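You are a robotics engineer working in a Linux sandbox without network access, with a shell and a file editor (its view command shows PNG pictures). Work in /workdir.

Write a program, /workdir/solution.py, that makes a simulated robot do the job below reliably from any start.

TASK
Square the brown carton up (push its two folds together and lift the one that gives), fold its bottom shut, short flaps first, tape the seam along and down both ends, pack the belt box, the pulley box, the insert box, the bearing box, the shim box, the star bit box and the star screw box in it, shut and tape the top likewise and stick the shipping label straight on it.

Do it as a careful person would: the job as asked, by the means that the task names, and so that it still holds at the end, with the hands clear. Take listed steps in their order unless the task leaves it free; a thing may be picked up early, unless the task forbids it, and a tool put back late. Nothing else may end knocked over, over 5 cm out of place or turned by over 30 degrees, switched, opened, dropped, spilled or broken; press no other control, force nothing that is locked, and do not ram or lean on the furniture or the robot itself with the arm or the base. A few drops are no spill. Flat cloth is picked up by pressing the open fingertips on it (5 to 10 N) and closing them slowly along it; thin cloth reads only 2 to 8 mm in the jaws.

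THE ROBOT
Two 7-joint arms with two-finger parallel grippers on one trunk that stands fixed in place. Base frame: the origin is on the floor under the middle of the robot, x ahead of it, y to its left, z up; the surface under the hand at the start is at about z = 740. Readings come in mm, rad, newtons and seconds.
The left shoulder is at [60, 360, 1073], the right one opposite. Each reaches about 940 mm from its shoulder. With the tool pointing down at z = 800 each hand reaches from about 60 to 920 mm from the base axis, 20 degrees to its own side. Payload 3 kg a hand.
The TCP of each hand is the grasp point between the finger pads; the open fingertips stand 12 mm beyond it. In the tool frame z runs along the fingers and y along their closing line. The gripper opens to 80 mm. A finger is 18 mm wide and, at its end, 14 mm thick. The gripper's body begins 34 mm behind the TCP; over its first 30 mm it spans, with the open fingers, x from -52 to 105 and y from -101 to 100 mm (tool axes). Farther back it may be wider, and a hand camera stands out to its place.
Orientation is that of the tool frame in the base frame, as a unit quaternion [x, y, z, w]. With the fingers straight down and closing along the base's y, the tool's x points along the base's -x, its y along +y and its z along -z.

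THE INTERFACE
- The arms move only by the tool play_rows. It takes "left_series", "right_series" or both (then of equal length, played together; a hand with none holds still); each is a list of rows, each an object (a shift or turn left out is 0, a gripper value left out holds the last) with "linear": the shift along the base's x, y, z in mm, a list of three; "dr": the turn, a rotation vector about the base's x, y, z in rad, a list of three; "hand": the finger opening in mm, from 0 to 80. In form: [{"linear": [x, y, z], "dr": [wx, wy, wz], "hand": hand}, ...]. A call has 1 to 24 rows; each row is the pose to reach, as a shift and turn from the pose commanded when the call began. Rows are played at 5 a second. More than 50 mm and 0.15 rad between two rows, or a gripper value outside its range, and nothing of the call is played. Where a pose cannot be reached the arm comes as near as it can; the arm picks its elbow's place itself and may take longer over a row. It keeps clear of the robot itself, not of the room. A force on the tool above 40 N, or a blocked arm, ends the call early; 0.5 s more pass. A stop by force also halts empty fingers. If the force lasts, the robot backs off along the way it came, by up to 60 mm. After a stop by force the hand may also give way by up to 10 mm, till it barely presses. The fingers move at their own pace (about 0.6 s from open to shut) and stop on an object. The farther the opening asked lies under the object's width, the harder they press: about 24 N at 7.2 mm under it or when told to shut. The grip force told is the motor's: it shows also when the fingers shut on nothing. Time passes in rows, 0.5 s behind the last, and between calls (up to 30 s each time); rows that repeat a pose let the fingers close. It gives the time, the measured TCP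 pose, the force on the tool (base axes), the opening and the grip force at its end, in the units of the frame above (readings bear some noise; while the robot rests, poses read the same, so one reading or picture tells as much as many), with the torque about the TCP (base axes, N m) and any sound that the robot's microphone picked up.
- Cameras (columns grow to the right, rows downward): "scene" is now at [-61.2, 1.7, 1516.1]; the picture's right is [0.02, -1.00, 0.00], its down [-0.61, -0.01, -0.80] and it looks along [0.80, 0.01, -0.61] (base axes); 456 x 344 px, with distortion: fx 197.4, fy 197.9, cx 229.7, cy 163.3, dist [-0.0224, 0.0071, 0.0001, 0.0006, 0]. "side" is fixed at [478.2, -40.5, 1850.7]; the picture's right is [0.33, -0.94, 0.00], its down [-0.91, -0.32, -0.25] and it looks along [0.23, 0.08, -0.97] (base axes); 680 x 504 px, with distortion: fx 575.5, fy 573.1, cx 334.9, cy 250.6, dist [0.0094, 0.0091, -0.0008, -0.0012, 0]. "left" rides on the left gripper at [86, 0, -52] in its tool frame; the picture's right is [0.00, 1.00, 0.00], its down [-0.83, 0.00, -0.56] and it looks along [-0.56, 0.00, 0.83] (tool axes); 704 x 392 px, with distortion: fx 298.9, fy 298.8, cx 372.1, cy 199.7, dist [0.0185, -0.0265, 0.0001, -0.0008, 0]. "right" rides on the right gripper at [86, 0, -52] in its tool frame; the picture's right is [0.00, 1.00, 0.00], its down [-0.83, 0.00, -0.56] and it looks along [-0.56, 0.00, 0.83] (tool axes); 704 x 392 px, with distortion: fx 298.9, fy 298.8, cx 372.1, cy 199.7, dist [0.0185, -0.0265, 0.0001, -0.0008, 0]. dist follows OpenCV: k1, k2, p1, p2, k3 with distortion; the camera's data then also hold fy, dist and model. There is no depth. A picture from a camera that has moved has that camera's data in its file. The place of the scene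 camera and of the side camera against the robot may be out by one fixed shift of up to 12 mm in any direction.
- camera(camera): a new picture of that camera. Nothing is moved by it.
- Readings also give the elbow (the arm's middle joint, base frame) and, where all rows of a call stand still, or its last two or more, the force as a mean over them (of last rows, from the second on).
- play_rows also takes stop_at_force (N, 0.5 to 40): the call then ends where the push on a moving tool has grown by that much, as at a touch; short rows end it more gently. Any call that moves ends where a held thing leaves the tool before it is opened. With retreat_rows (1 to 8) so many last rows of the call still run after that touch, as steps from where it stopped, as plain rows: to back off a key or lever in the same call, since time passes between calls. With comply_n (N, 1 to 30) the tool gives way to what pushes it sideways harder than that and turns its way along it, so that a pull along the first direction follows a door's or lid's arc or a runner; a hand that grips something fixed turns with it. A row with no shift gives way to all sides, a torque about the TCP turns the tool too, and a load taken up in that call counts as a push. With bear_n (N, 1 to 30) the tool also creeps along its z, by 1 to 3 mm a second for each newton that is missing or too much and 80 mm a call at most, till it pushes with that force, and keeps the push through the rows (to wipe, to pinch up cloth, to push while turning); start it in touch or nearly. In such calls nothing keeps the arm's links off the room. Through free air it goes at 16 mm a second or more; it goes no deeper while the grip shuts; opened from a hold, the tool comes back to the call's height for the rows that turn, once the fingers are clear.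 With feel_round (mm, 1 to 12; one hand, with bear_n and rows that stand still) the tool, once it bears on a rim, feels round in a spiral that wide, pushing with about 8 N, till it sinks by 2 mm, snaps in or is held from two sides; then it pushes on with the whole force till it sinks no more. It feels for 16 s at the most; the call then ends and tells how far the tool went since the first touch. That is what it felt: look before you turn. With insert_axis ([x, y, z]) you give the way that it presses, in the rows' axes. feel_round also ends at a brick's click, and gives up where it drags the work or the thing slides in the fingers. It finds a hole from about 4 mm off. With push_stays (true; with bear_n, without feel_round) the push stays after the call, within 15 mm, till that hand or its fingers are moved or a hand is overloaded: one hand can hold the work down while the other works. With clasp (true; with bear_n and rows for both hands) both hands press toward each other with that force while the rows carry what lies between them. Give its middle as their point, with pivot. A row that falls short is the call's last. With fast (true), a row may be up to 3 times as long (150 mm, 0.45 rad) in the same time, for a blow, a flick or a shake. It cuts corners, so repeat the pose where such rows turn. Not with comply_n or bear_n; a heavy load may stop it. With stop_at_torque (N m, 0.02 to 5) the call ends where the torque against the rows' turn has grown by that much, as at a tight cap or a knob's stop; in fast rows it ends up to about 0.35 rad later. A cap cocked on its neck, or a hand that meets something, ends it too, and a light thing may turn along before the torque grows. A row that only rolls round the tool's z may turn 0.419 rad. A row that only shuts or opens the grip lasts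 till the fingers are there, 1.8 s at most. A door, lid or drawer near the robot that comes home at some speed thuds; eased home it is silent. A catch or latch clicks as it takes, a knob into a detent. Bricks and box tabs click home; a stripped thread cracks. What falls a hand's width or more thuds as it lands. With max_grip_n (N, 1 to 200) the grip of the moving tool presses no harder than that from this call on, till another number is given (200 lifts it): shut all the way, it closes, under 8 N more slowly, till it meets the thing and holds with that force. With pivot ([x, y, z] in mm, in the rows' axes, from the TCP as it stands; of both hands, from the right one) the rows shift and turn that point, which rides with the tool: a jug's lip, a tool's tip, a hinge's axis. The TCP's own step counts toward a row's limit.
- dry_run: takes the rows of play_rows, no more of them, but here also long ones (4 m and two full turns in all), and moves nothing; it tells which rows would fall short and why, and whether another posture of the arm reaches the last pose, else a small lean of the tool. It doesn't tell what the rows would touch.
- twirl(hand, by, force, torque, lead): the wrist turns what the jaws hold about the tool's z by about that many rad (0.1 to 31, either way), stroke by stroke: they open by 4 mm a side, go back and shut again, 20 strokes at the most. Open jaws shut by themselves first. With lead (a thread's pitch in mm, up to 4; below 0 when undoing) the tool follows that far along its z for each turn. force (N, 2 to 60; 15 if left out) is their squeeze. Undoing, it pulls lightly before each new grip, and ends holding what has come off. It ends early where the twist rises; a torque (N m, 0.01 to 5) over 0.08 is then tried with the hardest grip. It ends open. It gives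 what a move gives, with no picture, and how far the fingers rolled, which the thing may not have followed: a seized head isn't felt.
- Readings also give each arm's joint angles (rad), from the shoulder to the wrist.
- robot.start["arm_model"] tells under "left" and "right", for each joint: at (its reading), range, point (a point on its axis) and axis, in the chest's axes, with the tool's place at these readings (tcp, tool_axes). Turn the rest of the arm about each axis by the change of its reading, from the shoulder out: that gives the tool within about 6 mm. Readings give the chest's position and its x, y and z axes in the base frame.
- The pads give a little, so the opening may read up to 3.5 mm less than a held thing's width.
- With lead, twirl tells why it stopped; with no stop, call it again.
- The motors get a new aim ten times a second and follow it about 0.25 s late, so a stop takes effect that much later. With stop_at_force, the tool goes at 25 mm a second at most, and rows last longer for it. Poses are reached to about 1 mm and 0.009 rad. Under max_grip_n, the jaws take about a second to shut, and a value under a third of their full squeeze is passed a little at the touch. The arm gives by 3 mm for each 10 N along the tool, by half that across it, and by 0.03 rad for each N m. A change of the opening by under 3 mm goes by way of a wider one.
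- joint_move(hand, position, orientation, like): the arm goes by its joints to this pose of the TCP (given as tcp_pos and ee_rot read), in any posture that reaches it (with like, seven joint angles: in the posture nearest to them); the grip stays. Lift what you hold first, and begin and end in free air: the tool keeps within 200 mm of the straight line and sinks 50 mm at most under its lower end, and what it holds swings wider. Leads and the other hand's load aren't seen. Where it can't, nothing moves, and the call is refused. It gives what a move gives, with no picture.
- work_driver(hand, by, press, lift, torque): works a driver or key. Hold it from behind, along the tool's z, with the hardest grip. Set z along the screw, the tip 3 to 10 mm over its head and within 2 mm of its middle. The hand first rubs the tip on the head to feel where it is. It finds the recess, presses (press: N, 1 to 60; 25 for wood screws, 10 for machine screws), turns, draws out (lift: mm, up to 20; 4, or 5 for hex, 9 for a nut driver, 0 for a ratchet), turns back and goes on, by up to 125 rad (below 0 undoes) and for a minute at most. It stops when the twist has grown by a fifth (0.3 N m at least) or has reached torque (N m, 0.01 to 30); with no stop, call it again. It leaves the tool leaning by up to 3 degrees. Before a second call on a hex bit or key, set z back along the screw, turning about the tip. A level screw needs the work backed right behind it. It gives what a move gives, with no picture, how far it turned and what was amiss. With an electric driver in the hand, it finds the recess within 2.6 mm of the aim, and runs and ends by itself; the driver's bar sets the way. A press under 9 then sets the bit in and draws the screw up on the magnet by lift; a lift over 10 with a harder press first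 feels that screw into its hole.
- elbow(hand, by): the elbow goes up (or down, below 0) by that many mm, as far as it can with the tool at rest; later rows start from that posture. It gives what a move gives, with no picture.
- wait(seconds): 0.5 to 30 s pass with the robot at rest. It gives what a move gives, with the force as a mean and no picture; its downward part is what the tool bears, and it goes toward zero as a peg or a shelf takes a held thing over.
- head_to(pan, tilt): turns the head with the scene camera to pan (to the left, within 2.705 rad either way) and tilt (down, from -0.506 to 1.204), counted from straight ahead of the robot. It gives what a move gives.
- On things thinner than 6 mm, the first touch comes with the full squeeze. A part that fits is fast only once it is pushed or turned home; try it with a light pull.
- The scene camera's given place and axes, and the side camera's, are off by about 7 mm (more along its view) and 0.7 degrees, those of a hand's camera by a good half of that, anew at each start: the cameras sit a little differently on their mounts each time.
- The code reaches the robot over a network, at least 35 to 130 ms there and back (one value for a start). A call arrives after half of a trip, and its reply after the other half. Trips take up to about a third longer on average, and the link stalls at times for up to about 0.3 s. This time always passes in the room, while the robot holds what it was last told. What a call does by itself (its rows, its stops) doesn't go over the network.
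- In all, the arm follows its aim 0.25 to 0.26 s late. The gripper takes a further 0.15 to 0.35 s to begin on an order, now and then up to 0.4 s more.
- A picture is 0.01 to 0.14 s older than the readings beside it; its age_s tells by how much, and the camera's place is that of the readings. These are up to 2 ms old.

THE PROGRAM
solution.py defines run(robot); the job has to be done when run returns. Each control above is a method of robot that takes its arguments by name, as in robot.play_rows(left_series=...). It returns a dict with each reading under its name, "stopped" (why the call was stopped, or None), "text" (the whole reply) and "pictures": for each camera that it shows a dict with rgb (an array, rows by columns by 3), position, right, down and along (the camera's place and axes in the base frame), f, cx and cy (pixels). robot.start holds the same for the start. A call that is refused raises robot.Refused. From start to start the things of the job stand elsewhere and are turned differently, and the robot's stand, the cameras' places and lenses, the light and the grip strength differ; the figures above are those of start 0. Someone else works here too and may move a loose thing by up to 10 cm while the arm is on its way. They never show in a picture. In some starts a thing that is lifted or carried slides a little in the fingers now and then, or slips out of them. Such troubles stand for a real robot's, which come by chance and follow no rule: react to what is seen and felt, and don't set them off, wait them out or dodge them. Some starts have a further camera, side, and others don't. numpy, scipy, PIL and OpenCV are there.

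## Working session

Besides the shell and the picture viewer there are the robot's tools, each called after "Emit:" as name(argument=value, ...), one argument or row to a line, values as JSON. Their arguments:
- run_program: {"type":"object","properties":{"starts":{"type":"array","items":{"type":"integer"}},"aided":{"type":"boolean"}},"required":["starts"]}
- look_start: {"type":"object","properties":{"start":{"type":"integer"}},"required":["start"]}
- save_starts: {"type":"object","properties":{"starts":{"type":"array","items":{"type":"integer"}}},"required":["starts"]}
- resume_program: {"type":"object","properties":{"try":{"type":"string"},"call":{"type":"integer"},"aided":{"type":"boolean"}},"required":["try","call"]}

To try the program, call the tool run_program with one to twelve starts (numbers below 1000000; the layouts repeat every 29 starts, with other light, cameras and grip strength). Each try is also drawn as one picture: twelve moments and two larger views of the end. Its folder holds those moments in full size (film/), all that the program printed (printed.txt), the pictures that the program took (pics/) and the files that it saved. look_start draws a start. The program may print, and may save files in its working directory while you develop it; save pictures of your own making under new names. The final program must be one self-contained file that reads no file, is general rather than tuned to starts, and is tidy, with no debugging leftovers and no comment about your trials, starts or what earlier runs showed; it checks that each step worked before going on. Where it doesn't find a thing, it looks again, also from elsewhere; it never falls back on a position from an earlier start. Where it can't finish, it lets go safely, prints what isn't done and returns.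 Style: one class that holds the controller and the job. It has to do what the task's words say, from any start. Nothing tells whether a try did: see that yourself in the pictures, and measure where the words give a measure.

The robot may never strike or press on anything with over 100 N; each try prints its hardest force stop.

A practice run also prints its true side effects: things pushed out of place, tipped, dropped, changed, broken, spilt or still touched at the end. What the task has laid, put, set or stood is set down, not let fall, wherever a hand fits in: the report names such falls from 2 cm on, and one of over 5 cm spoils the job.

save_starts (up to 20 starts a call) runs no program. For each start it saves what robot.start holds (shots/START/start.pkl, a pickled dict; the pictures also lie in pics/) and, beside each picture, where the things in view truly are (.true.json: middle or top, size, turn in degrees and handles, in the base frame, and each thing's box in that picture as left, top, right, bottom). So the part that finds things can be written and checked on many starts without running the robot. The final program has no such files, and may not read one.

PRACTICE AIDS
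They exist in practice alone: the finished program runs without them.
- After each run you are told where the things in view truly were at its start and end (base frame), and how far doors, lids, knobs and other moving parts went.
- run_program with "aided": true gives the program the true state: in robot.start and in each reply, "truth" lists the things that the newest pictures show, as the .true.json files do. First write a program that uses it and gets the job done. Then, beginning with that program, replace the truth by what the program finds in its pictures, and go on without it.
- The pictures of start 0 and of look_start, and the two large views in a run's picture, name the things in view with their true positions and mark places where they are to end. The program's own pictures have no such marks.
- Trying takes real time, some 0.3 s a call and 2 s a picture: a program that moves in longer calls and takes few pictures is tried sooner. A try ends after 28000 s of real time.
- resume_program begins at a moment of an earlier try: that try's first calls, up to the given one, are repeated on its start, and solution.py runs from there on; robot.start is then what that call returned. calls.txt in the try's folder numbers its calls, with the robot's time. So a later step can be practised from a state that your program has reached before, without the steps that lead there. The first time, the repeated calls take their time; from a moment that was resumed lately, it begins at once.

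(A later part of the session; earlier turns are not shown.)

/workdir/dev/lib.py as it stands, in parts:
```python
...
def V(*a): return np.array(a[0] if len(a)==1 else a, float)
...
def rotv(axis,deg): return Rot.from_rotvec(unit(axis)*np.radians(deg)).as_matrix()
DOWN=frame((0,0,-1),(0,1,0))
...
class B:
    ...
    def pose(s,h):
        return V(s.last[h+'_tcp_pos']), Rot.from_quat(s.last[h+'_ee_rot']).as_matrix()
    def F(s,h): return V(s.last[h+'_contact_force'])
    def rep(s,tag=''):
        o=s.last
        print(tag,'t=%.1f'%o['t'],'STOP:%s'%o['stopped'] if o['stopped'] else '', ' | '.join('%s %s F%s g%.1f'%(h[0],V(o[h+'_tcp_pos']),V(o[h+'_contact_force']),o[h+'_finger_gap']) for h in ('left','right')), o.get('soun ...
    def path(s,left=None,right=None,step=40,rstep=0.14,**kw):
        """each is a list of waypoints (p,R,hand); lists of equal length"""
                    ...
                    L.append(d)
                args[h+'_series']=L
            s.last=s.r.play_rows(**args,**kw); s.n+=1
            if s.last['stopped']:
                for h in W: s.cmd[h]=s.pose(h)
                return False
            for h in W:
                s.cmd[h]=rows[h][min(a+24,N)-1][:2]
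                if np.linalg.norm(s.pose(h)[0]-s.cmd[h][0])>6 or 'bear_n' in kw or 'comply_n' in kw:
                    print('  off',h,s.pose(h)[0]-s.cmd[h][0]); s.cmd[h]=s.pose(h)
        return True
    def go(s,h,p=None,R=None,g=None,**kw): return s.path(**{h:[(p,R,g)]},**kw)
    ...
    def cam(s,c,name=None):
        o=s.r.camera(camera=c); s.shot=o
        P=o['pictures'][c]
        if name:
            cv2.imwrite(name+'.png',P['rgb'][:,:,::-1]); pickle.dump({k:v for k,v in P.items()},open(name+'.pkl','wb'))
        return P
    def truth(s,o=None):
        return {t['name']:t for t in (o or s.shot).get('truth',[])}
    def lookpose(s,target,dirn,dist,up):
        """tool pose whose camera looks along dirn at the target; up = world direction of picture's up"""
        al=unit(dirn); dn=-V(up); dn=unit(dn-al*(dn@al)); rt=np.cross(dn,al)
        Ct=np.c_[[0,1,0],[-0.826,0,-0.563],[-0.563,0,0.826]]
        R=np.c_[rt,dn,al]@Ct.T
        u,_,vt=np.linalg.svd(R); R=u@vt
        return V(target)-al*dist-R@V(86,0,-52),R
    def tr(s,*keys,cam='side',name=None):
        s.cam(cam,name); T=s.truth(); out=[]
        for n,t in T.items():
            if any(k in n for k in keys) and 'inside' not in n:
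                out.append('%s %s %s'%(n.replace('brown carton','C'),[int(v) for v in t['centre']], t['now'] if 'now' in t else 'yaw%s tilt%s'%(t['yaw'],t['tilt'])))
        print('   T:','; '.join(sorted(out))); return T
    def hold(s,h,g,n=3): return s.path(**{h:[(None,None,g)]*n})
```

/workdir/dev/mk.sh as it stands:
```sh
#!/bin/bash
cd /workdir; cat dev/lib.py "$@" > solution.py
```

Emit:
resume_program(
  try="005_start5",
  call=8,
  aided=true,
)

```text
start 5: the program ran to its end; ended at 42 s after 27 calls; force stops 4, the hardest at 42 N; side effects: pk carton is still touched; pk carton back is still touched; pk carton left is still touched; picture: runs/007_start5/film.png
truly, at the start (base frame, mm): brown carton middle [725.0, 130.0, 742.0], turned -90.0 degrees; belt box middle [710.0, 320.0, 754.0], turned -92.0 degrees; brown carton inside top [680.0, 130.0, 823.0], turned -90.0 degrees; pulley box middle [800.0, 310.0, 755.0], turned -86.0 degrees; insert box middle [625.0, 315.0, 751.0], turned -87.0 degrees; bearing box middle [640.0, 415.0, 754.0], turned -95.0 degrees; shim box middle [885.0, 340.0, 750.0], turned -88.0 degrees; star bit box middle [805.0, 415.0, 750.0], turned -94.0 degrees; star screw box middle [725.0, 420.0, 751.0], turned -84.0 degrees; shipping label middle [845.0, -380.0, 815.0], turned -90.0 degrees; brown carton back bottom flap middle [634.0, -30.0, 751.0], turned to 0.0 degrees (shut 90.0, open 0.0); brown carton back wall middle [725.0, -30.0, 751.0], turned to 178.0 degrees (shut 90.0, open 0.0); brown carton front bottom flap middle [634.0, 130.0, 742.0], turned to 0.0 degrees (shut 90.0, open 0.0); brown carton left bottom flap middle [638.0, 160.0, 748.0], turned to 0.0 degrees (shut 90.0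, open 0.0); brown carton left wall middle [725.0, 160.0, 748.0], turned to 2.0 degrees (shut 90.0, open 0.0); red tape gun middle [744.0, -241.0, 769.0], turned 2.0 degrees
truly, at the end (base frame, mm): brown carton middle [606.0, 85.0, 742.0], turned -89.0 degrees; belt box middle [710.0, 320.0, 754.0], turned -92.0 degrees; brown carton inside top [562.0, 84.0, 824.0], turned -89.0 degrees; pulley box middle [800.0, 310.0, 755.0], turned -86.0 degrees; insert box middle [625.0, 315.0, 751.0], turned -87.0 degrees; bearing box middle [640.0, 415.0, 754.0], turned -95.0 degrees; shim box middle [885.0, 340.0, 750.0], turned -88.0 degrees; star bit box middle [805.0, 415.0, 750.0], turned -94.0 degrees; star screw box middle [725.0, 420.0, 751.0], turned -84.0 degrees; shipping label middle [845.0, -380.0, 815.0], turned -90.0 degrees; brown carton left wall middle [606.0, 115.0, 749.0], turned to 2.0 degrees (shut 90.0, open 0.0); brown carton back wall middle [609.0, -75.0, 751.0], turned to 178.0 degrees (shut 90.0, open 0.0); brown carton right bottom flap middle [522.0, -106.0, 744.0], turned to -0.0 degrees (shut 90.0, open 0.0); brown carton left top flap middle [693.0, 116.0, 749.0], turned to 0.0 degrees (shut 90.0, open 0.0); brown carton left bottom flap middle [519.0, 114.0, 749.0], turned to 0.0 degrees (shut 90.0, open 0.0); brown carton back bottom flap middle [517.0, -76.0, 751.0], turned to 0.0 degrees (shut 90.0, open 0.0)
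truly, parts that move: brown carton back bottom flap turns from 90 (shut) to 0 (open) degrees: 0 at the start, 0 to 0 on the way, 0 at the end; brown carton back wall turns from 90 (shut) to 0 (open) degrees: 178 at the start, 177.8 to 178 on the way, 178 at the end; brown carton front bottom flap turns from 90 (shut) to 0 (open) degrees: 0 at the start, 0 to 0 on the way, 0 at the end; brown carton left bottom flap turns from 90 (shut) to 0 (open) degrees: 0 at the start, 0 to 0 on the way, 0 at the end; brown carton left wall turns from 90 (shut) to 0 (open) degrees: 2 at the start, 2 to 2.2 on the way, 2 at the end; brown carton right wall turns from 90 (shut) to 0 (open) degrees: 2 at the start, 2 to 2.2 on the way, 2 at the end; brown carton right bottom flap turns from 90 (shut) to 0 (open) degrees: -0 at the start, -0 to -0 on the way, -0 at the end; brown carton left top flap turns from 90 (shut) to 0 (open) degrees: 0 at the start, 0 to 0 on the way, 0 at the end
 (the readings are from after the stop); the commanded pose is now the measured one l [605.9 203.8 755.3] F[0.3 0.8 0. ] g0.2 | r [ 606.9 -193.8  753.3] F[ 0.5 -2.2 -0.7] g7.9 
-- (0, 0, 754, 754, 6) t=23.2  l [605.8 203.5 754.1] F[0.4 0.8 0. ] g0.2 | r [ 606.6 -194.4  752.6] F[-0.2 -0.4 -0.1] g0.0 
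5 t=24.4  l [605.6 203.2 754.3] F[-0.3 10.7  1.1] g0.2 | r [ 605.6 -194.   753.2] F[-0.3 -9.5 -0.3] g0.0 
  off left [1.1 8.7 0.2]
  off right [  0.1 -10.3  -2.4]
10 t=25.6  l [606.1 202.7 754.2] F[-0.3 20.   2.6] g0.2 | r [ 605.1 -194.3  753.6] F[ -0.3 -19.5  -0.8] g0.0 
   T: C back wall [608, -76, 752] 178.0; C left wall [606, 114, 749] 2.0; C right wall [609, -106, 745] 2.0
[0. 0. 0.] [0. 0. 0.]
14 t=27.5 STOP:stopped in row 7 (left hand): the force on the tool passed its limit at 41 N (the readings are from after the stop); the commanded pose is now the measured one l [607.5 203.4 754.3] F[1.1 0.9 0.6] g14.0 | r [ 607.5 -194.2  756.5] F[ 0.  -0.7 -0.1] g0.0 
-- (10, 10, 754, 754, 6) t=30.4  l [605.3 206.3 753.6] F[0.  4.4 0.8] g0.0 | r [ 603.8 -194.8  754.4] F[-0.1 -3.7 -0.9] g0.0 
  off left [ 0.9  6.7 -0.3]
5 t=31.6  l [605.9 205.7 753.7] F[-0.9 14.9  2.9] g0.0 | r [ 604.7 -194.9  754.1] F[  0.  -14.3   0.2] g0.0 
  off left [ 1.6  7.7 -0.2]
  off right [  1.1 -14.3  -1.6]
10 t=33.3  l [606.6 201.7 753.8] F[-1.  29.6  1.9] g0.0 | r [ 606.1 -198.3  754.4] F[ -0.9 -30.    0.2] g0.0 
   T: C back wall [610, -78, 751] 178.0; C left wall [608, 112, 748] 2.0; C right wall [611, -109, 745] 2.0
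[0. 0. 0.] [0. 0. 0.]
14 t=34.9 STOP:stopped in row 5 (left hand): the force on the tool passed its limit at 42 N (the readings are from after the stop); the commanded pose is now the measured one l [606.5 203.7 753.8] F[-0.1  1.4 -0.6] g0.0 | r [ 606.  -197.6  755.5] F[ 0.4 -2.7  1.8] g0.0 
-- (10, 10, 754, 760.5, 6) t=38.1  l [604.9 205.6 753.6] F[0.2 4.3 0.4] g0.1 | r [ 605.4 -195.5  760.8] F[ 1.1 -4.5  0.8] g0.0 
  off left [ 0.5  6.8 -0.5]
  off right [ 0.8 -6.2  0.6]
5 t=39.2  l [605.5 205.8 753.5] F[-0.4 16.5  2.7] g0.1 | r [ 605.8 -195.2  761.1] F[ -0.9 -14.5  -0.3] g0.0 
10 t=41.5 STOP:stopped in row 6 (right hand): the force on the tool passed its limit at 40 N (the readings are from after the stop); the commanded pose is now the measured one l [606.1 205.7 754.4] F[0.5 2.3 1.2] g0.0 | r [ 607.3 -194.8  761.6] F[ 0.5 -1.7  1.8] g0.0 
   T: C back wall [610, -74, 751] 178.0; C left wall [607, 116, 748] 2.0; C right wall [610, -105, 745] 2.0
[0. 0. 0.] [0. 0. 0.]
```

```bash
cd /workdir; python3 - <<'E'
s=open('dev/lib.py').read()
s=s.replace("""                if np.linalg.norm(s.pose(h)[0]-s.cmd[h][0])>6 or 'bear_n' in kw or 'comply_n' in kw:
                    print('  off',h,s.pose(h)[0]-s.cmd[h][0]); s.cmd[h]=s.pose(h)""","""                if np.linalg.norm(s.pose(h)[0]-s.cmd[h][0])>8: print('  off',h,s.pose(h)[0]-s.cmd[h][0])
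            ex=[l for l in s.last['text'].split('\\n') if not l.startswith(('t:','left_','right_','chest','head','left joints','right joints'))]
            if ex: print('  TXT',ex)""")
s=s.replace("'STOP:%s'%o['stopped'] if","'STOP:%s'%o['stopped'][8:62] if")
s+='''    def wait(s,t=1): s.last=s.r.wait(seconds=t)
'''
open('dev/lib.py','w').write(s)
E
cat > dev/e4.py <<'E'
def run(robot):
    b=B(robot)
    RL=rotv(Z,-90)@DOWN; RR=rotv(Z,90)@DOWN
    b.path(left=[((605,220,800),),((600,170,800),),((600,170,770),)],right=[((605,-210,800),),((500,-100,800),),((500,-100,770),)],step=20)
    b.go('left',(600,170,756),step=3); b.rep()
    b.wait(3); F0=b.F('right'); print(F0)
    hinge=V(555.5,-100,749)
    for a in (0,3,6,10,15,20,30,40,50,45,40,35,30,25,20):
        ar=np.radians(a)
        # fingertip's far lower edge on the upper flap, 55 mm out
        p=hinge+V(-55*np.cos(ar)-3.6*np.sin(ar),0,-55*np.sin(ar)+3.6*np.cos(ar))+V(-10,0,12)
        b.go('right',p,step=3); b.wait(3); print(a,b.pose('right')[0],np.round(b.F('right')-F0,2).tolist(),b.last['right_torque'],b.F('left'))
        if a in (20,50,20): b.tr('bottom flap',name='s%d'%a)
    b.go('right',(500,-100,800)); b.tr('bottom flap'); b.wait(10); b.tr('bottom flap')
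E
dev/mk.sh dev/e4.py
```

```text
(no output)
```

Emit:
resume_program(
  try="005_start5",
  call=8,
  aided=true,
)

```text
start 5: the program ran to its end; ended at 107 s after 40 calls; force stops 6, the hardest at 46 N; side effects: none; picture: runs/008_start5/film.png
truly, at the start (base frame, mm): brown carton middle [725.0, 130.0, 742.0], turned -90.0 degrees; belt box middle [710.0, 320.0, 754.0], turned -92.0 degrees; brown carton inside top [680.0, 130.0, 823.0], turned -90.0 degrees; pulley box middle [800.0, 310.0, 755.0], turned -86.0 degrees; insert box middle [625.0, 315.0, 751.0], turned -87.0 degrees; bearing box middle [640.0, 415.0, 754.0], turned -95.0 degrees; shim box middle [885.0, 340.0, 750.0], turned -88.0 degrees; star bit box middle [805.0, 415.0, 750.0], turned -94.0 degrees; star screw box middle [725.0, 420.0, 751.0], turned -84.0 degrees; shipping label middle [845.0, -380.0, 815.0], turned -90.0 degrees; brown carton back bottom flap middle [634.0, -30.0, 751.0], turned to 0.0 degrees (shut 90.0, open 0.0); brown carton back wall middle [725.0, -30.0, 751.0], turned to 178.0 degrees (shut 90.0, open 0.0); brown carton front bottom flap middle [634.0, 130.0, 742.0], turned to 0.0 degrees (shut 90.0, open 0.0); brown carton left bottom flap middle [638.0, 160.0, 748.0], turned to 0.0 degrees (shut 90.0, open 0.0); brown carton left wall middle [725.0, 160.0, 748.0], turned to 2.0 degrees (shut 90.0, open 0.0); red tape gun middle [744.0, -241.0, 769.0], turned 2.0 degrees
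truly, at the end (base frame, mm): brown carton middle [611.0, 87.0, 742.0], turned -89.0 degrees; belt box middle [710.0, 320.0, 754.0], turned -92.0 degrees; brown carton inside top [566.0, 86.0, 824.0], turned -89.0 degrees; pulley box middle [800.0, 310.0, 755.0], turned -86.0 degrees; insert box middle [625.0, 315.0, 751.0], turned -87.0 degrees; bearing box middle [640.0, 415.0, 754.0], turned -95.0 degrees; shim box middle [885.0, 340.0, 750.0], turned -88.0 degrees; star bit box middle [805.0, 415.0, 750.0], turned -94.0 degrees; star screw box middle [725.0, 420.0, 751.0], turned -84.0 degrees; shipping label middle [845.0, -380.0, 815.0], turned -90.0 degrees; brown carton back bottom flap middle [522.0, -75.0, 751.0], turned to 1.8 degrees (shut 90.0, open 0.0); brown carton right bottom flap middle [527.0, -105.0, 744.0], turned to -1.3 degrees (shut 90.0, open 0.0); brown carton left wall middle [610.0, 117.0, 749.0], turned to 2.0 degrees (shut 90.0, open 0.0); brown carton left bottom flap middle [523.0, 116.0, 749.0], turned to 0.0 degrees (shut 90.0, open 0.0); brown carton left top flap middle [698.0, 119.0, 748.0], turned to 0.0 degrees (shut 90.0, open 0.0); brown carton back wall middle [614.0, -73.0, 752.0], turned to 178.0 degrees (shut 90.0, open 0.0)
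truly, parts that move: brown carton back bottom flap turns from 90 (shut) to 0 (open) degrees: 0 at the start, 0 to 11.1 on the way, 1.8 at the end; brown carton back wall turns from 90 (shut) to 0 (open) degrees: 178 at the start, 178 to 178 on the way, 178 at the end; brown carton front bottom flap turns from 90 (shut) to 0 (open) degrees: 0 at the start, 0 to 0 on the way, 0 at the end; brown carton left bottom flap turns from 90 (shut) to 0 (open) degrees: 0 at the start, 0 to 0 on the way, 0 at the end; brown carton left wall turns from 90 (shut) to 0 (open) degrees: 2 at the start, 2 to 2 on the way, 2 at the end; brown carton right wall turns from 90 (shut) to 0 (open) degrees: 2 at the start, 2 to 2 on the way, 2 at the end; brown carton right bottom flap turns from 90 (shut) to 0 (open) degrees: -0 at the start, -10.2 to -0 on the way, -1.3 at the end; brown carton left top flap turns from 90 (shut) to 0 (open) degrees: 0 at the start, 0 to 0 on the way, 0 at the end
 t=18.8  l [600.9 170.2 760.7] F[-2.3  1.3  8.5] g0.2 | r [ 499.7 -102.3  767.6] F[-0.6  0.2 -0.5] g0.0 
[ 0.1  0.6 -0.4]
0 [ 491.9 -101.1  764.3] [1.4, 0.1, 2.6] [0.02, -0.06, -0.03] [-1.6  0.6  8.3]
3 [ 491.7 -101.2  763. ] [0.1, -1.7, 7.2] [-0.05, -0.08, -0.04] [-0.5  0.1  7.4]
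6 [ 491.1 -100.8  761.8] [1.1, 0.1, 8.4] [0.01, -0.12, 0.0] [-0.4  0.1  8.1]
10 [ 491.4 -100.8  760.7] [-2.8, -2.0, 14.7] [-0.05, -0.13, -0.04] [-1.3  1.1  9.4]
15 [ 491.4 -100.7  757.7] [-7.8, -7.2, 22.5] [-0.09, -0.17, -0.08] [-1.9  1.4 12.2]
  off right [-0.8 -0.7 10. ]
20 [ 491.8 -100.5  755.5] [-6.8, -5.9, 27.9] [-0.07, -0.23, -0.07] [-2.8  3.1 13.9]
   T: C back bottom flap [514, -75, 746] 11.1; C left bottom flap [519, 115, 750] 0.0; C right bottom flap [518, -106, 740] -10.2
30 [493.9 -99.8 757.3] [-2.0, -1.9, 14.9] [-0.01, -0.17, -0.05] [0.3 2.2 6.1]
40 [495.6 -99.6 755.5] [-5.1, -3.8, 15.5] [0.01, -0.13, -0.02] [-0.8  1.4  5.2]
50 [496.2 -98.9 754. ] [-7.1, -4.1, 15.0] [-0.04, -0.13, -0.05] [-1.1  1.5  3.5]
   T: C back bottom flap [520, -74, 745] 6.5; C left bottom flap [522, 116, 753] 0.0; C right bottom flap [525, -104, 738] -5.8
45 [497.1 -98.2 752.6] [-7.2, -3.9, 15.6] [-0.02, -0.14, -0.04] [-0.6  1.6  3.9]
40 [497.8 -97.8 751.7] [-6.9, -2.9, 15.7] [-0.03, -0.15, -0.03] [-1.6  2.1  3.2]
35 [498.6 -96.9 751. ] [-6.8, -3.0, 14.2] [-0.02, -0.14, -0.06] [-2.   0.3  3.7]
  off right [2.6 3.3 9.8]
  TXT ['stops so far: 6, the hardest at 46 N']
30 [498.3 -96.7 746.1] [-7.7, 1.3, 33.7] [0.07, -0.4, -0.02] [-3.2  1.1  9.7]
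  TXT ['stops so far: 6, the hardest at 46 N']
25 [497.1 -96.7 747.1] [-3.4, 0.8, 27.3] [0.03, -0.38, 0.02] [-1.3 -0.6  7.3]
  TXT ['stops so far: 6, the hardest at 46 N']
20 [495.6 -97.2 748.9] [-0.7, 2.6, 17.0] [0.0, -0.21, 0.07] [-0.7 -0.4  5.1]
   T: C back bottom flap [521, -72, 743] 7.3; C left bottom flap [524, 117, 753] 0.0; C right bottom flap [526, -102, 736] -6.6
  TXT ['stops so far: 6, the hardest at 46 N']
   T: C back bottom flap [522, -75, 751] 1.8; C left bottom flap [523, 116, 749] 0.0; C right bottom flap [527, -105, 744] -1.3
   T: C back bottom flap [522, -75, 751] 1.8; C left bottom flap [523, 116, 749] 0.0; C right bottom flap [527, -105, 744] -1.3
```

```bash
cd /workdir; cat > dev/e4.py <<'E'
def run(robot):
    b=B(robot)
    b.cmd['left']=(V(604.5,154,760),b.cmd['left'][1])
    d=V(-30,0,0)
    b.path(left=[(b.cmd['left'][0]+d,)],right=[(b.cmd['right'][0]+d,)],step=15); b.rep('dragged')
    b.path(right=[(b.cmd['right'][0]+Z*40,),((470,-100,800),)],step=20)
    b.go('left',b.cmd['left'][0]+Z*20); b.go('left',(600,100,780)); b.go('left',(600,100,757),step=4); b.rep()
    T=b.tr('bottom flap'); hinge=V(T['brown carton back bottom flap']['pivot']); hinge[1]=-100; print(hinge)
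    b.wait(3); F0=b.F('right'); print(F0)
    for a in (0,3,6,10,15,20,30,40,50,45,40,35,30,25,20):
        ar=np.radians(a)
        p=hinge+V(-55*np.cos(ar)-1.8*np.sin(ar),0,-55*np.sin(ar)+1.8*np.cos(ar))+V(-10,0,12)
        ok=b.go('right',p,step=3); b.wait(3); print(a,b.pose('right')[0],np.round(b.F('right')-F0,2).tolist(),b.last['right_torque'],b.F('left'))
        if a in (10,20,50,20): b.tr('back bottom','right bottom',name='s%d'%a)
        if not ok or b.F('right')[2]>20: break
    b.go('right',(470,-100,800)); b.tr('bottom flap'); b.wait(10); b.tr('bottom flap')
E
dev/mk.sh dev/e4.py
```

```text
(no output)
```

Emit:
resume_program(
  try="005_start5",
  call=6,
  aided=true,
)

```text
start 5: the program ran to its end; ended at 104 s after 45 calls; force stops 0; side effects: pk carton left is still touched; picture: runs/009_start5/film.png
truly, at the start (base frame, mm): brown carton middle [725.0, 130.0, 742.0], turned -90.0 degrees; belt box middle [710.0, 320.0, 754.0], turned -92.0 degrees; brown carton inside top [680.0, 130.0, 823.0], turned -90.0 degrees; pulley box middle [800.0, 310.0, 755.0], turned -86.0 degrees; insert box middle [625.0, 315.0, 751.0], turned -87.0 degrees; bearing box middle [640.0, 415.0, 754.0], turned -95.0 degrees; shim box middle [885.0, 340.0, 750.0], turned -88.0 degrees; star bit box middle [805.0, 415.0, 750.0], turned -94.0 degrees; star screw box middle [725.0, 420.0, 751.0], turned -84.0 degrees; shipping label middle [845.0, -380.0, 815.0], turned -90.0 degrees; brown carton back bottom flap middle [634.0, -30.0, 751.0], turned to 0.0 degrees (shut 90.0, open 0.0); brown carton back wall middle [725.0, -30.0, 751.0], turned to 178.0 degrees (shut 90.0, open 0.0); brown carton front bottom flap middle [634.0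, 130.0, 742.0], turned to 0.0 degrees (shut 90.0, open 0.0); brown carton left bottom flap middle [638.0, 160.0, 748.0], turned to 0.0 degrees (shut 90.0, open 0.0); brown carton left wall middle [725.0, 160.0, 748.0], turned to 2.0 degrees (shut 90.0, open 0.0); red tape gun middle [744.0, -241.0, 769.0], turned 2.0 degrees
truly, at the end (base frame, mm): brown carton middle [581.0, 84.0, 742.0], turned -89.0 degrees; belt box middle [710.0, 320.0, 754.0], turned -92.0 degrees; brown carton inside top [536.0, 83.0, 823.0], turned -89.0 degrees; pulley box middle [800.0, 310.0, 755.0], turned -86.0 degrees; insert box middle [625.0, 315.0, 751.0], turned -87.0 degrees; bearing box middle [640.0, 415.0, 754.0], turned -95.0 degrees; shim box middle [885.0, 340.0, 750.0], turned -88.0 degrees; star bit box middle [805.0, 415.0, 750.0], turned -94.0 degrees; star screw box middle [725.0, 420.0, 751.0], turned -84.0 degrees; shipping label middle [845.0, -380.0, 815.0], turned -90.0 degrees; brown carton left wall middle [580.0, 114.0, 748.0], turned to 2.0 degrees (shut 90.0, open 0.0); brown carton left top flap middle [668.0, 115.0, 748.0], turned to 0.0 degrees (shut 90.0, open 0.0); brown carton back bottom flap middle [494.0, -77.0, 737.0], turned to 20.6 degrees (shut 90.0, open 0.0); brown carton front top flap middle [672.0, 85.0, 742.0], turned to 0.0 degrees (shut 90.0, open 0.0); brown carton right bottom flap middle [498.0, -108.0, 731.0], turned to -19.7 degrees (shut 90.0, open 0.0); brown carton left bottom flap middle [493.0, 113.0, 748.0], turned to 0.0 degrees (shut 90.0, open 0.0)
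truly, parts that move: brown carton back bottom flap turns from 90 (shut) to 0 (open) degrees: 0 at the start, 0 to 40.4 on the way, 20.6 at the end; brown carton back wall turns from 90 (shut) to 0 (open) degrees: 178 at the start, 178 to 178 on the way, 178 at the end; brown carton front bottom flap turns from 90 (shut) to 0 (open) degrees: 0 at the start, -18.9 to 0.1 on the way, -18.9 at the end; brown carton left bottom flap turns from 90 (shut) to 0 (open) degrees: 0 at the start, 0 to 0 on the way, 0 at the end; brown carton left wall turns from 90 (shut) to 0 (open) degrees: 2 at the start, 2 to 2 on the way, 2 at the end; brown carton left top flap turns from 90 (shut) to 0 (open) degrees: 0 at the start, 0 to 0 on the way, 0 at the end; brown carton front top flap turns from 90 (shut) to 0 (open) degrees: 0 at the start, 0 to 0 on the way, 0 at the end; brown carton right bottom flap turns from 90 (shut) to 0 (open) degrees: -19.7 at the start, -19.7 to -19.7 on the way, -19.7 at the end
dragged t=12.2  l [575.6 153.2 762.3] F[1.  1.2 3.7] g0.2 | r [ 575.3 -147.2  764.2] F[ 2.7 -1.7  5.8] g0.0 
 t=17.8  l [601.6 100.  762.9] F[-4.3  1.6 10.4] g0.2 | r [466.6 -99.5 798. ] F[-0.7  0.   0.2] g0.0 
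   T: C back bottom flap [488, -76, 751] 0.0; C front bottom flap [488, 84, 742] 0.1; C left bottom flap [492, 114, 748] 0.0
[ 529. -100.  751.]
[-0.6 -0.9 -0.3]
0 [461.6 -99.4 763.5] [1.9, 0.0, 1.7] [0.0, -0.01, 0.0] [-2.3  1.  10. ]
3 [461.7 -99.3 761. ] [0.4, 0.5, 3.5] [0.02, -0.11, 0.0] [-1.5  0.4  9.6]
6 [461.7 -99.2 759.8] [-0.5, 0.3, 5.4] [0.03, -0.06, -0.01] [-1.1  0.9  9.2]
10 [461.8 -99.  756.5] [-1.2, -2.1, 8.5] [-0.05, -0.14, -0.08] [1.  2.1 8.6]
   T: C back bottom flap [489, -76, 745] 7.8
15 [462.7 -99.  752.9] [-2.9, -1.5, 11.7] [-0.02, -0.07, -0.07] [-1.2  1.3 11.2]
20 [464.3 -98.5 749. ] [-5.3, -4.5, 13.7] [-0.07, -0.09, -0.06] [ 0.1  3.2 12.4]
   T: C back bottom flap [491, -76, 740] 13.3
30 [466.6 -98.4 741.8] [-5.8, -2.5, 18.0] [-0.05, -0.15, -0.05] [ 0.1  4.2 15.3]
40 [471.9 -98.6 732.7] [-7.0, -3.1, 15.8] [-0.08, -0.09, 0.0] [-0.6  3.8 14.7]
50 [478.6 -99.1 725.9] [-6.4, -1.6, 16.1] [-0.06, -0.12, -0.03] [ 1.1  3.3 13.3]
   T: C back bottom flap [502, -76, 723] 40.4
45 [477.3 -99.2 728.4] [-3.2, -1.3, 12.6] [-0.01, -0.11, 0.01] [ 1.5  4.  11. ]
40 [475.  -99.4 731.2] [-1.1, -1.5, 10.8] [-0.03, -0.11, -0.02] [2.8 3.1 8.9]
35 [472.6 -99.3 734.9] [1.3, -1.5, 8.5] [-0.02, -0.11, 0.01] [2.  3.6 9.8]
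30 [469.8 -99.3 737.9] [1.9, -0.4, 5.9] [0.01, -0.08, -0.03] [1.7 3.1 8.7]
25 [467.7 -98.9 739.9] [0.7, 1.0, 3.6] [-0.01, -0.06, 0.0] [ 1.5  3.  10.5]
20 [465.3 -99.3 743.7] [-0.8, 1.5, 1.2] [-0.01, 0.01, 0.02] [ 0.8  3.4 10.1]
   T: C back bottom flap [494, -77, 736] 21.7
   T: C back bottom flap [494, -77, 737] 20.7; C front bottom flap [492, 83, 729] -18.9; C left bottom flap [493, 113, 748] 0.0
   T: C back bottom flap [494, -77, 737] 20.6; C front bottom flap [491, 83, 729] -18.9; C left bottom flap [493, 113, 748] 0.0
```

```bash
cd /workdir; cat > dev/e4.py <<'E'
def run(robot):
    b=B(robot)
    b.cmd={'left':(V(605,220,755),b.cmd['left'][1]),'right':(V(605,-210,755),b.cmd['right'][1])}
    RL0=rotv(Z,-90)@DOWN; RR0=rotv(Z,90)@DOWN
    def tilt(h): return np.degrees(Rot.from_matrix(b.pose(h)[1]@b.cmd[h][1].T).as_rotvec())
    def tcp(corner,R): return V(corner)-R@V(-9,0,12)
    for tl,tr_,zl,zr in ((6,12,743,750),(6,12,743,748),(6,12,745,748),(6,12,745,751.5),(6,-8,743,744)):
        RL=rotv(X,-tl)@RL0; RR=rotv(X,tr_)@RR0
        def P(d,up=0): return dict(left=[(tcp((605,195-d,zl),RL),RL)],right=[(tcp((605,-185+d,zr+up),RR),RR)])
        b.path(**P(-8),step=8); b.path(**P(0),step=4); print('--',tl,tr_,zl,zr)
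        d=8
        for k in range(3):
            ok=b.path(**P(d),step=2); f=b.F('left')[1]
            if not ok: break
            d+=(35-f)/2.2
        b.wait(4); b.rep('%.1f'%d); print(tilt('left'),tilt('right')); b.tr('wall')
        if not ok: break
        ok=b.path(**P(d,5),step=1); b.wait(2); b.rep(); b.tr('wall')
        if not ok: break
        b.path(**P(d),step=3); b.path(**P(-4),step=4)
E
dev/mk.sh dev/e4.py
```

```text
(no output)
```

Emit:
resume_program(
  try="005_start5",
  call=8,
  aided=true,
)

```text
start 5: the program ran to its end; ended at 100 s after 60 calls; force stops 0; side effects: none; picture: runs/010_start5/film.png
truly, at the start (base frame, mm): brown carton middle [725.0, 130.0, 742.0], turned -90.0 degrees; belt box middle [710.0, 320.0, 754.0], turned -92.0 degrees; brown carton inside top [680.0, 130.0, 823.0], turned -90.0 degrees; pulley box middle [800.0, 310.0, 755.0], turned -86.0 degrees; insert box middle [625.0, 315.0, 751.0], turned -87.0 degrees; bearing box middle [640.0, 415.0, 754.0], turned -95.0 degrees; shim box middle [885.0, 340.0, 750.0], turned -88.0 degrees; star bit box middle [805.0, 415.0, 750.0], turned -94.0 degrees; star screw box middle [725.0, 420.0, 751.0], turned -84.0 degrees; shipping label middle [845.0, -380.0, 815.0], turned -90.0 degrees; brown carton back bottom flap middle [634.0, -30.0, 751.0], turned to 0.0 degrees (shut 90.0, open 0.0); brown carton back wall middle [725.0, -30.0, 751.0], turned to 178.0 degrees (shut 90.0, open 0.0); brown carton front bottom flap middle [634.0, 130.0, 742.0], turned to 0.0 degrees (shut 90.0, open 0.0); brown carton left bottom flap middle [638.0, 160.0, 748.0], turned to 0.0 degrees (shut 90.0, open 0.0); brown carton left wall middle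 [725.0, 160.0, 748.0], turned to 2.0 degrees (shut 90.0, open 0.0); red tape gun middle [744.0, -241.0, 769.0], turned 2.0 degrees
truly, at the end (base frame, mm): brown carton middle [608.0, 85.0, 742.0], turned -90.0 degrees; belt box middle [710.0, 320.0, 754.0], turned -92.0 degrees; brown carton inside top [563.0, 86.0, 823.0], turned -90.0 degrees; pulley box middle [800.0, 310.0, 755.0], turned -86.0 degrees; insert box middle [625.0, 315.0, 751.0], turned -87.0 degrees; bearing box middle [640.0, 415.0, 754.0], turned -95.0 degrees; shim box middle [885.0, 340.0, 750.0], turned -88.0 degrees; star bit box middle [805.0, 415.0, 750.0], turned -94.0 degrees; star screw box middle [725.0, 420.0, 751.0], turned -84.0 degrees; shipping label middle [845.0, -380.0, 815.0], turned -90.0 degrees; brown carton right wall middle [607.0, -105.0, 745.0], turned to 2.0 degrees (shut 90.0, open 0.0); brown carton left wall middle [608.0, 116.0, 748.0], turned to 2.0 degrees (shut 90.0, open 0.0); brown carton back wall middle [607.0, -74.0, 751.0], turned to 178.0 degrees (shut 90.0, open 0.0); brown carton left bottom flap middle [520.0, 116.0, 748.0], turned to 0.0 degrees (shut 90.0, open 0.0); brown carton right bottom flap middle [519.0, -104.0, 745.0], turned to -0.0 degrees (shut 90.0, open 0.0); brown carton right top flap middle [694.0, -105.0, 745.0], turned to -0.0 degrees (shut 90.0, open 0.0)
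truly, parts that move: brown carton back bottom flap turns from 90 (shut) to 0 (open) degrees: 0 at the start, 0 to 0 on the way, 0 at the end; brown carton back wall turns from 90 (shut) to 0 (open) degrees: 178 at the start, 175.9 to 178 on the way, 178 at the end; brown carton front bottom flap turns from 90 (shut) to 0 (open) degrees: 0 at the start, 0 to 0 on the way, 0 at the end; brown carton left bottom flap turns from 90 (shut) to 0 (open) degrees: 0 at the start, 0 to 0 on the way, 0 at the end; brown carton left wall turns from 90 (shut) to 0 (open) degrees: 2 at the start, 2 to 4.1 on the way, 2 at the end; brown carton right wall turns from 90 (shut) to 0 (open) degrees: 2 at the start, 2 to 4.1 on the way, 2 at the end; brown carton right bottom flap turns from 90 (shut) to 0 (open) degrees: -0 at the start, -0 to -0 on the way, -0 at the end; brown carton left top flap turns from 90 (shut) to 0 (open) degrees: 0 at the start, 0 to 0 on the way, 0 at the end
 [607.7 204.1 755.1] F[ 0.3 35.8  1.1] g0.2 | r [ 606.3 -195.2  762.5] F[ -0.2 -34.9  -0.6] g0.0 
   T: C back wall [610, -75, 756] 176.3; C left wall [610, 115, 751] 3.8; C right wall [610, -105, 747] 3.8
  off left [ 2.7 17.   1.1]
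  off right [  0.4 -17.3  -0.2]
-- 6 12 745 748
  off left [ 1.4 16.5  1.5]
  off right [  1.  -16.6  -0.4]
  off left [ 1.6 18.4  1.4]
  off right [  1.4 -18.1   0.6]
18.8 t=58.5  l [606.7 204.4 757.5] F[ 0.5 36.1  3.8] g0.2 | r [ 606.4 -195.2  758.5] F[ -0.5 -35.8  -0.5] g0.0 
[ 1.1 -0.1  0.9] [-1.4  0.2 -0.8]
   T: C back wall [609, -75, 752] 177.7; C left wall [609, 115, 749] 2.3; C right wall [609, -105, 745] 2.3
  off left [ 2.2 17.4  1.7]
  off right [  2.8 -18.3   0.1]
 t=62.9  l [607.2 203.9 757.7] F[-0.9 36.2  2.5] g0.2 | r [ 607.8 -195.7  763. ] F[  0.4 -36.7   0.5] g0.0 
   T: C back wall [610, -75, 757] 176.0; C left wall [610, 115, 751] 4.0; C right wall [610, -105, 747] 4.0
  off left [ 2.4 17.7  1.7]
  off right [  2.5 -18.   -0.5]
-- 6 12 745 751.5
  off right [ 0.7 -8.2  0.1]
  off left [ 2.4 15.6  1.7]
  off right [  2.4 -17.2   0. ]
  off left [ 2.7 16.   1.7]
  off right [  2.2 -17.3   0. ]
18.7 t=75.6  l [607.6 203.7 757.4] F[-0.3 33.4  2. ] g0.2 | r [ 607.  -195.9  761.4] F[  0.2 -33.1   1.8] g0.0 
[ 1.1 -0.1  0.8] [-1.3  0.2 -0.6]
   T: C back wall [609, -75, 751] 178.0; C left wall [610, 115, 748] 2.0; C right wall [609, -106, 745] 2.0
  off left [ 3.  17.5  1.5]
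  off right [  2.2 -17.8  -1.6]
 t=80.0  l [607.9 204.  757.5] F[-0.3 37.3  1.5] g0.2 | r [ 607.3 -195.4  764.8] F[  0.2 -37.5   0.2] g0.0 
   T: C back wall [610, -75, 755] 176.8; C left wall [610, 115, 750] 3.2; C right wall [610, -105, 746] 3.2
  off left [ 2.9 17.5  1.6]
  off right [  2.  -18.    0.1]
-- 6 -8 743 744
  off left [1.2 7.8 2.1]
  off left [ 1.6 15.2  0.7]
  off right [  1.9 -16.    0.4]
  off left [ 1.5 16.6  1. ]
  off right [  2.  -17.6   0.2]
17.1 t=92.9  l [606.4 204.4 755. ] F[ 0.1 34.5  2.6] g0.2 | r [ 607.1 -192.4  757.3] F[ -0.7 -34.6   5.2] g0.0 
[ 1.1 -0.2  0.8] [-1.   0.4 -0.7]
   T: C back wall [609, -75, 751] 178.0; C left wall [609, 115, 749] 2.0; C right wall [609, -105, 744] 2.0
  off left [ 2.6 16.1  0.2]
  off right [  1.4 -17.   -1.5]
 t=97.3  l [607.6 204.2 754.2] F[ 0.  33.7  1.8] g0.2 | r [ 606.4 -192.3  760.6] F[  0.2 -34.    1.1] g0.0 
   T: C back wall [609, -75, 754] 177.0; C left wall [610, 115, 750] 3.0; C right wall [609, -106, 746] 3.0
  off left [ 2.6 15.8  1.1]
  off right [  1.2 -17.6   0.2]
```

```bash
cd /workdir; sed -i "s/>8: print('  off'/>25: print('  off'/" dev/lib.py; cat > dev/e4.py <<'E'
def run(robot):
    b=B(robot)
    b.cmd={'left':(V(605,220,755),b.cmd['left'][1]),'right':(V(605,-210,755),b.cmd['right'][1])}
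    RL0=rotv(Z,-90)@DOWN; RR0=rotv(Z,90)@DOWN
    def tcp(corner,R): return V(corner)-R@V(-9,0,12)
    RL=rotv(X,-6)@RL0; RR=rotv(X,6)@RR0
    def P(d,a=2):
        a=np.radians(a)
        return dict(left=[(tcp((605,195-d,743),RL),RL,40)],right=[(tcp((605,-25-160*np.cos(a)+d,738+160*np.sin(a)),RR),RR,40)])
    b.path(**P(-8),step=8); b.path(**P(0),step=4)
    d=8
    for k in range(3):
        ok=b.path(**P(d),step=2); f=b.F('left')[1]; d+=(32-f)/2.2
    b.rep(d); d0=d
    for a,k in ((4,1),(7,1),(10,1),(15,0.9),(20,0.8),(30,0.6),(40,0.45),(50,0.4),(55,0.4)):
        ok=b.path(**P(d0*k,a),step=3); b.rep(a); b.tr('left wall','right wall',name='s%d'%a)
        if not ok: return
    b.cam('left','l'); b.cam('right','r')
    for a,k in ((45,0.3),(35,0.1),(30,-0.5)):
        ok=b.path(**P(d0*k,a),step=3); b.rep(a)
    b.tr('left wall','right wall',name='rel')
    b.path(left=[(b.cmd['left'][0]+V(0,10,0),),((605,230,950),)],right=[(b.cmd['right'][0]+V(0,-10,0),),((605,-200,950),)])
    b.tr('left wall','right wall',name='rel2')
    b.go('left',(450,150,1000),DOWN,80); b.hold('left',80)
    for i,Rz in enumerate((0,-90)):
        b.go('left',(450,150,1000),rotv(Z,Rz)@DOWN)
        p,R=b.lookpose((450,150,1070),(0,1,0),330,(0,0,1)); b.go('right',p,R); b.hold('right',80); b.rep(); b.cam('right','hand%d'%i); print(b.pose('left'))
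E
dev/mk.sh dev/e4.py
```

```text
(no output)
```

Emit:
resume_program(
  try="005_start5",
  call=8,
  aided=true,
)

```text
start 5: the program ran to its end; ended at 31 s after 19 calls; force stops 1, the hardest at 41 N; side effects: none; picture: runs/011_start5/film.png
truly, at the start (base frame, mm): brown carton middle [725.0, 130.0, 742.0], turned -90.0 degrees; belt box middle [710.0, 320.0, 754.0], turned -92.0 degrees; brown carton inside top [680.0, 130.0, 823.0], turned -90.0 degrees; pulley box middle [800.0, 310.0, 755.0], turned -86.0 degrees; insert box middle [625.0, 315.0, 751.0], turned -87.0 degrees; bearing box middle [640.0, 415.0, 754.0], turned -95.0 degrees; shim box middle [885.0, 340.0, 750.0], turned -88.0 degrees; star bit box middle [805.0, 415.0, 750.0], turned -94.0 degrees; star screw box middle [725.0, 420.0, 751.0], turned -84.0 degrees; shipping label middle [845.0, -380.0, 815.0], turned -90.0 degrees; brown carton back bottom flap middle [634.0, -30.0, 751.0], turned to 0.0 degrees (shut 90.0, open 0.0); brown carton back wall middle [725.0, -30.0, 751.0], turned to 178.0 degrees (shut 90.0, open 0.0); brown carton front bottom flap middle [634.0, 130.0, 742.0], turned to 0.0 degrees (shut 90.0, open 0.0); brown carton left bottom flap middle [638.0, 160.0, 748.0], turned to 0.0 degrees (shut 90.0, open 0.0); brown carton left wall middle [725.0, 160.0, 748.0], turned to 2.0 degrees (shut 90.0, open 0.0); red tape gun middle [744.0, -241.0, 769.0], turned 2.0 degrees
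truly, at the end (base frame, mm): brown carton middle [609.0, 89.0, 742.0], turned -89.0 degrees; belt box middle [710.0, 320.0, 754.0], turned -92.0 degrees; brown carton inside top [565.0, 89.0, 823.0], turned -89.0 degrees; pulley box middle [800.0, 310.0, 755.0], turned -86.0 degrees; insert box middle [625.0, 315.0, 751.0], turned -87.0 degrees; bearing box middle [640.0, 415.0, 754.0], turned -95.0 degrees; shim box middle [885.0, 340.0, 750.0], turned -88.0 degrees; star bit box middle [805.0, 415.0, 750.0], turned -94.0 degrees; star screw box middle [725.0, 420.0, 751.0], turned -84.0 degrees; shipping label middle [845.0, -380.0, 815.0], turned -90.0 degrees; brown carton left wall middle [609.0, 119.0, 748.0], turned to 2.0 degrees (shut 90.0, open 0.0); brown carton right wall middle [611.0, -101.0, 745.0], turned to 2.0 degrees (shut 90.0, open 0.0); brown carton left bottom flap middle [521.0, 118.0, 748.0], turned to 0.2 degrees (shut 90.0, open 0.0); brown carton left top flap middle [696.0, 120.0, 748.0], turned to 0.2 degrees (shut 90.0, open 0.0); brown carton back wall middle [611.0, -71.0, 751.0], turned to 178.0 degrees (shut 90.0, open 0.0); brown carton right bottom flap middle [523.0, -102.0, 745.0], turned to -0.0 degrees (shut 90.0, open 0.0)
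truly, parts that move: brown carton back bottom flap turns from 90 (shut) to 0 (open) degrees: 0 at the start, 0 to 0 on the way, 0 at the end; brown carton back wall turns from 90 (shut) to 0 (open) degrees: 178 at the start, 177.8 to 178 on the way, 178 at the end; brown carton front bottom flap turns from 90 (shut) to 0 (open) degrees: 0 at the start, 0 to 0 on the way, 0 at the end; brown carton left bottom flap turns from 90 (shut) to 0 (open) degrees: 0 at the start, 0 to 0.2 on the way, 0.2 at the end; brown carton left wall turns from 90 (shut) to 0 (open) degrees: 2 at the start, 2 to 2.2 on the way, 2 at the end; brown carton right wall turns from 90 (shut) to 0 (open) degrees: 2 at the start, 2 to 2.2 on the way, 2 at the end; brown carton right bottom flap turns from 90 (shut) to 0 (open) degrees: -0 at the start, -0 to -0 on the way, -0 at the end; brown carton left top flap turns from 90 (shut) to 0 (open) degrees: 0 at the start, 0 to 0.2 on the way, 0.2 at the end
16.31818181818182 t=19.8  l [606.7 203.5 755.6] F[ 0.5 31.7  1.8] g40.3 | r [ 606.5 -194.9  754.8] F[ -1.3 -32.2   3. ] g40.1 
4 t=20.7  l [606.7 203.4 755.4] F[ 0.6 31.2  0.9] g40.3 | r [ 606.5 -194.8  757.6] F[ -0.2 -32.7   0.3] g40.1 
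   T: C left wall [608, 114, 749] 2.0; C right wall [610, -106, 747] 2.0
7 t=22.0  l [606.6 203.8 755.4] F[-0.2 32.3  3.3] g40.3 | r [ 606.2 -194.3  767.6] F[ -0.5 -33.1   0. ] g40.1 
   T: C left wall [608, 115, 751] 2.1; C right wall [610, -105, 754] 2.1
10 t=23.2  l [606.7 204.2 755.5] F[ 0.5 32.9  2. ] g40.3 | r [ 607.7 -193.4  774.9] F[ -0.7 -33.    1. ] g40.1 
   T: C left wall [608, 116, 753] 2.1; C right wall [611, -105, 760] 2.1
15 t=24.9  l [606.9 205.2 755.5] F[ 0.1 30.8  1.5] g40.3 | r [ 606.  -191.3  790.1] F[  0.2 -32.1   2.7] g40.1 
   T: C left wall [608, 117, 756] 2.1; C right wall [610, -103, 772] 2.1
20 t=26.5  l [607.3 206.5 755.4] F[-1.2 31.9  3.8] g40.3 | r [ 606.9 -188.5  803.8] F[ -0.5 -33.8   3.8] g40.1 
   T: C left wall [609, 119, 759] 2.2; C right wall [610, -100, 783] 2.2
30 t=29.0  l [607.8 209.8 755.2] F[ 0.5 30.   0.5] g40.3 | r [ 607.3 -180.8  830.2] F[ -0.8 -32.6   6.3] g40.1 
   T: C left wall [609, 123, 764] 2.2; C right wall [611, -94, 804] 2.2
40 t=30.7 STOP:in row 6 (right hand): the force on the tool passed it l [607.2 211.6 755.1] F[ 1.   0.5 -0.8] g40.3 | r [ 608.1 -175.5  839.9] F[ 0.3 -0.4 -0.4] g40.0 
   T: C left wall [609, 119, 748] 2.0; C right wall [611, -101, 745] 2.0
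```

```bash
cd /workdir; grep -v "^  off" runs/010_start5/printed.txt | head -14 | cut -c1-150
```

```text
-- 6 12 743 750
17.9 t=24.2  l [607.  203.4 755.7] F[ 0.3 33.1  3.7] g0.2 | r [ 606.6 -195.8  759.5] F[  0.  -32.8   1.8] g0.0 
[ 1.  -0.1  0.7] [-1.2  0.1 -0.6]
   T: C back wall [609, -75, 751] 178.0; C left wall [608, 115, 748] 2.0; C right wall [609, -106, 745] 2.0
 t=28.6  l [607.6 202.7 755.7] F[-1.3 34.   3.8] g0.2 | r [ 607.2 -196.1  765.2] F[  0.9 -33.8   2.2] g0.0 
   T: C back wall [610, -76, 757] 175.9; C left wall [608, 114, 751] 4.1; C right wall [610, -106, 748] 4.1
-- 6 12 743 748
18.1 t=41.4  l [607.8 204.1 755.1] F[-1.4 33.6  3.5] g0.2 | r [ 606.6 -195.1  757.6] F[ -0.4 -34.9   2.6] g0.0 
[ 1.  -0.1  0.7] [-1.3  0.2 -0.8]
   T: C back wall [610, -75, 751] 178.0; C left wall [610, 115, 748] 2.0; C right wall [610, -105, 745] 2.0
 t=45.8  l [607.7 204.1 755.1] F[ 0.3 35.8  1.1] g0.2 | r [ 606.3 -195.2  762.5] F[ -0.2 -34.9  -0.6] g0.0 
   T: C back wall [610, -75, 756] 176.3; C left wall [610, 115, 751] 3.8; C right wall [610, -105, 747] 3.8
-- 6 12 745 748
18.8 t=58.5  l [606.7 204.4 757.5] F[ 0.5 36.1  3.8] g0.2 | r [ 606.4 -195.2  758.5] F[ -0.5 -35.8  -0.5] g0.0 
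```

```bash
cd /workdir; cat > dev/e4.py <<'E'
def run(robot):
    b=B(robot)
    b.cmd={'left':(V(605,220,755),b.cmd['left'][1]),'right':(V(605,-210,755),b.cmd['right'][1])}
    RL0=rotv(Z,-90)@DOWN; RR0=rotv(Z,90)@DOWN
    def tcp(corner,R): return V(corner)-R@V(-9,0,12)
    for tl,tr_,zl,zr,F,g in ((6,12,743,750,22,0),(6,12,743,750,27,0),(6,12,743,750,27,40),(6,12,743,747,27,0),(6,12,741.5,749,27,0),(12,12,744.5,749,27,0),(6,6,743,744,27,0),(6,6,743,744,35,0),(-6,12,741,750,27,0)):
        RL=rotv(X,-tl)@RL0; RR=rotv(X,tr_)@RR0
        def P(d,up=0): return dict(left=[(tcp((605,195-d,zl),RL),RL,g)],right=[(tcp((605,-185+d,zr+up),RR),RR,g)])
        b.path(**P(-8),step=8); b.path(**P(0),step=4)
        d=6
        for k in range(3):
            ok=b.path(**P(d),step=3); f=b.F('left')[1]
            if not ok: return
            d+=(F-f)/2.2
        z0=b.pose('right')[0][2]
        ok=b.path(**P(d,8),step=1); b.wait(1); b.cam('side'); T=b.truth()
        print((tl,tr_,zl,zr,F,g),'lift %.1f'%(b.pose('right')[0][2]-z0),b.F('left'),b.F('right'),'zl %.1f'%b.pose('left')[0][2],T['brown carton left wall']['now'])
        if not ok: break
        b.path(**P(d),step=3); b.path(**P(-4),step=4)
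E
dev/mk.sh dev/e4.py
```

```text
(no output)
```

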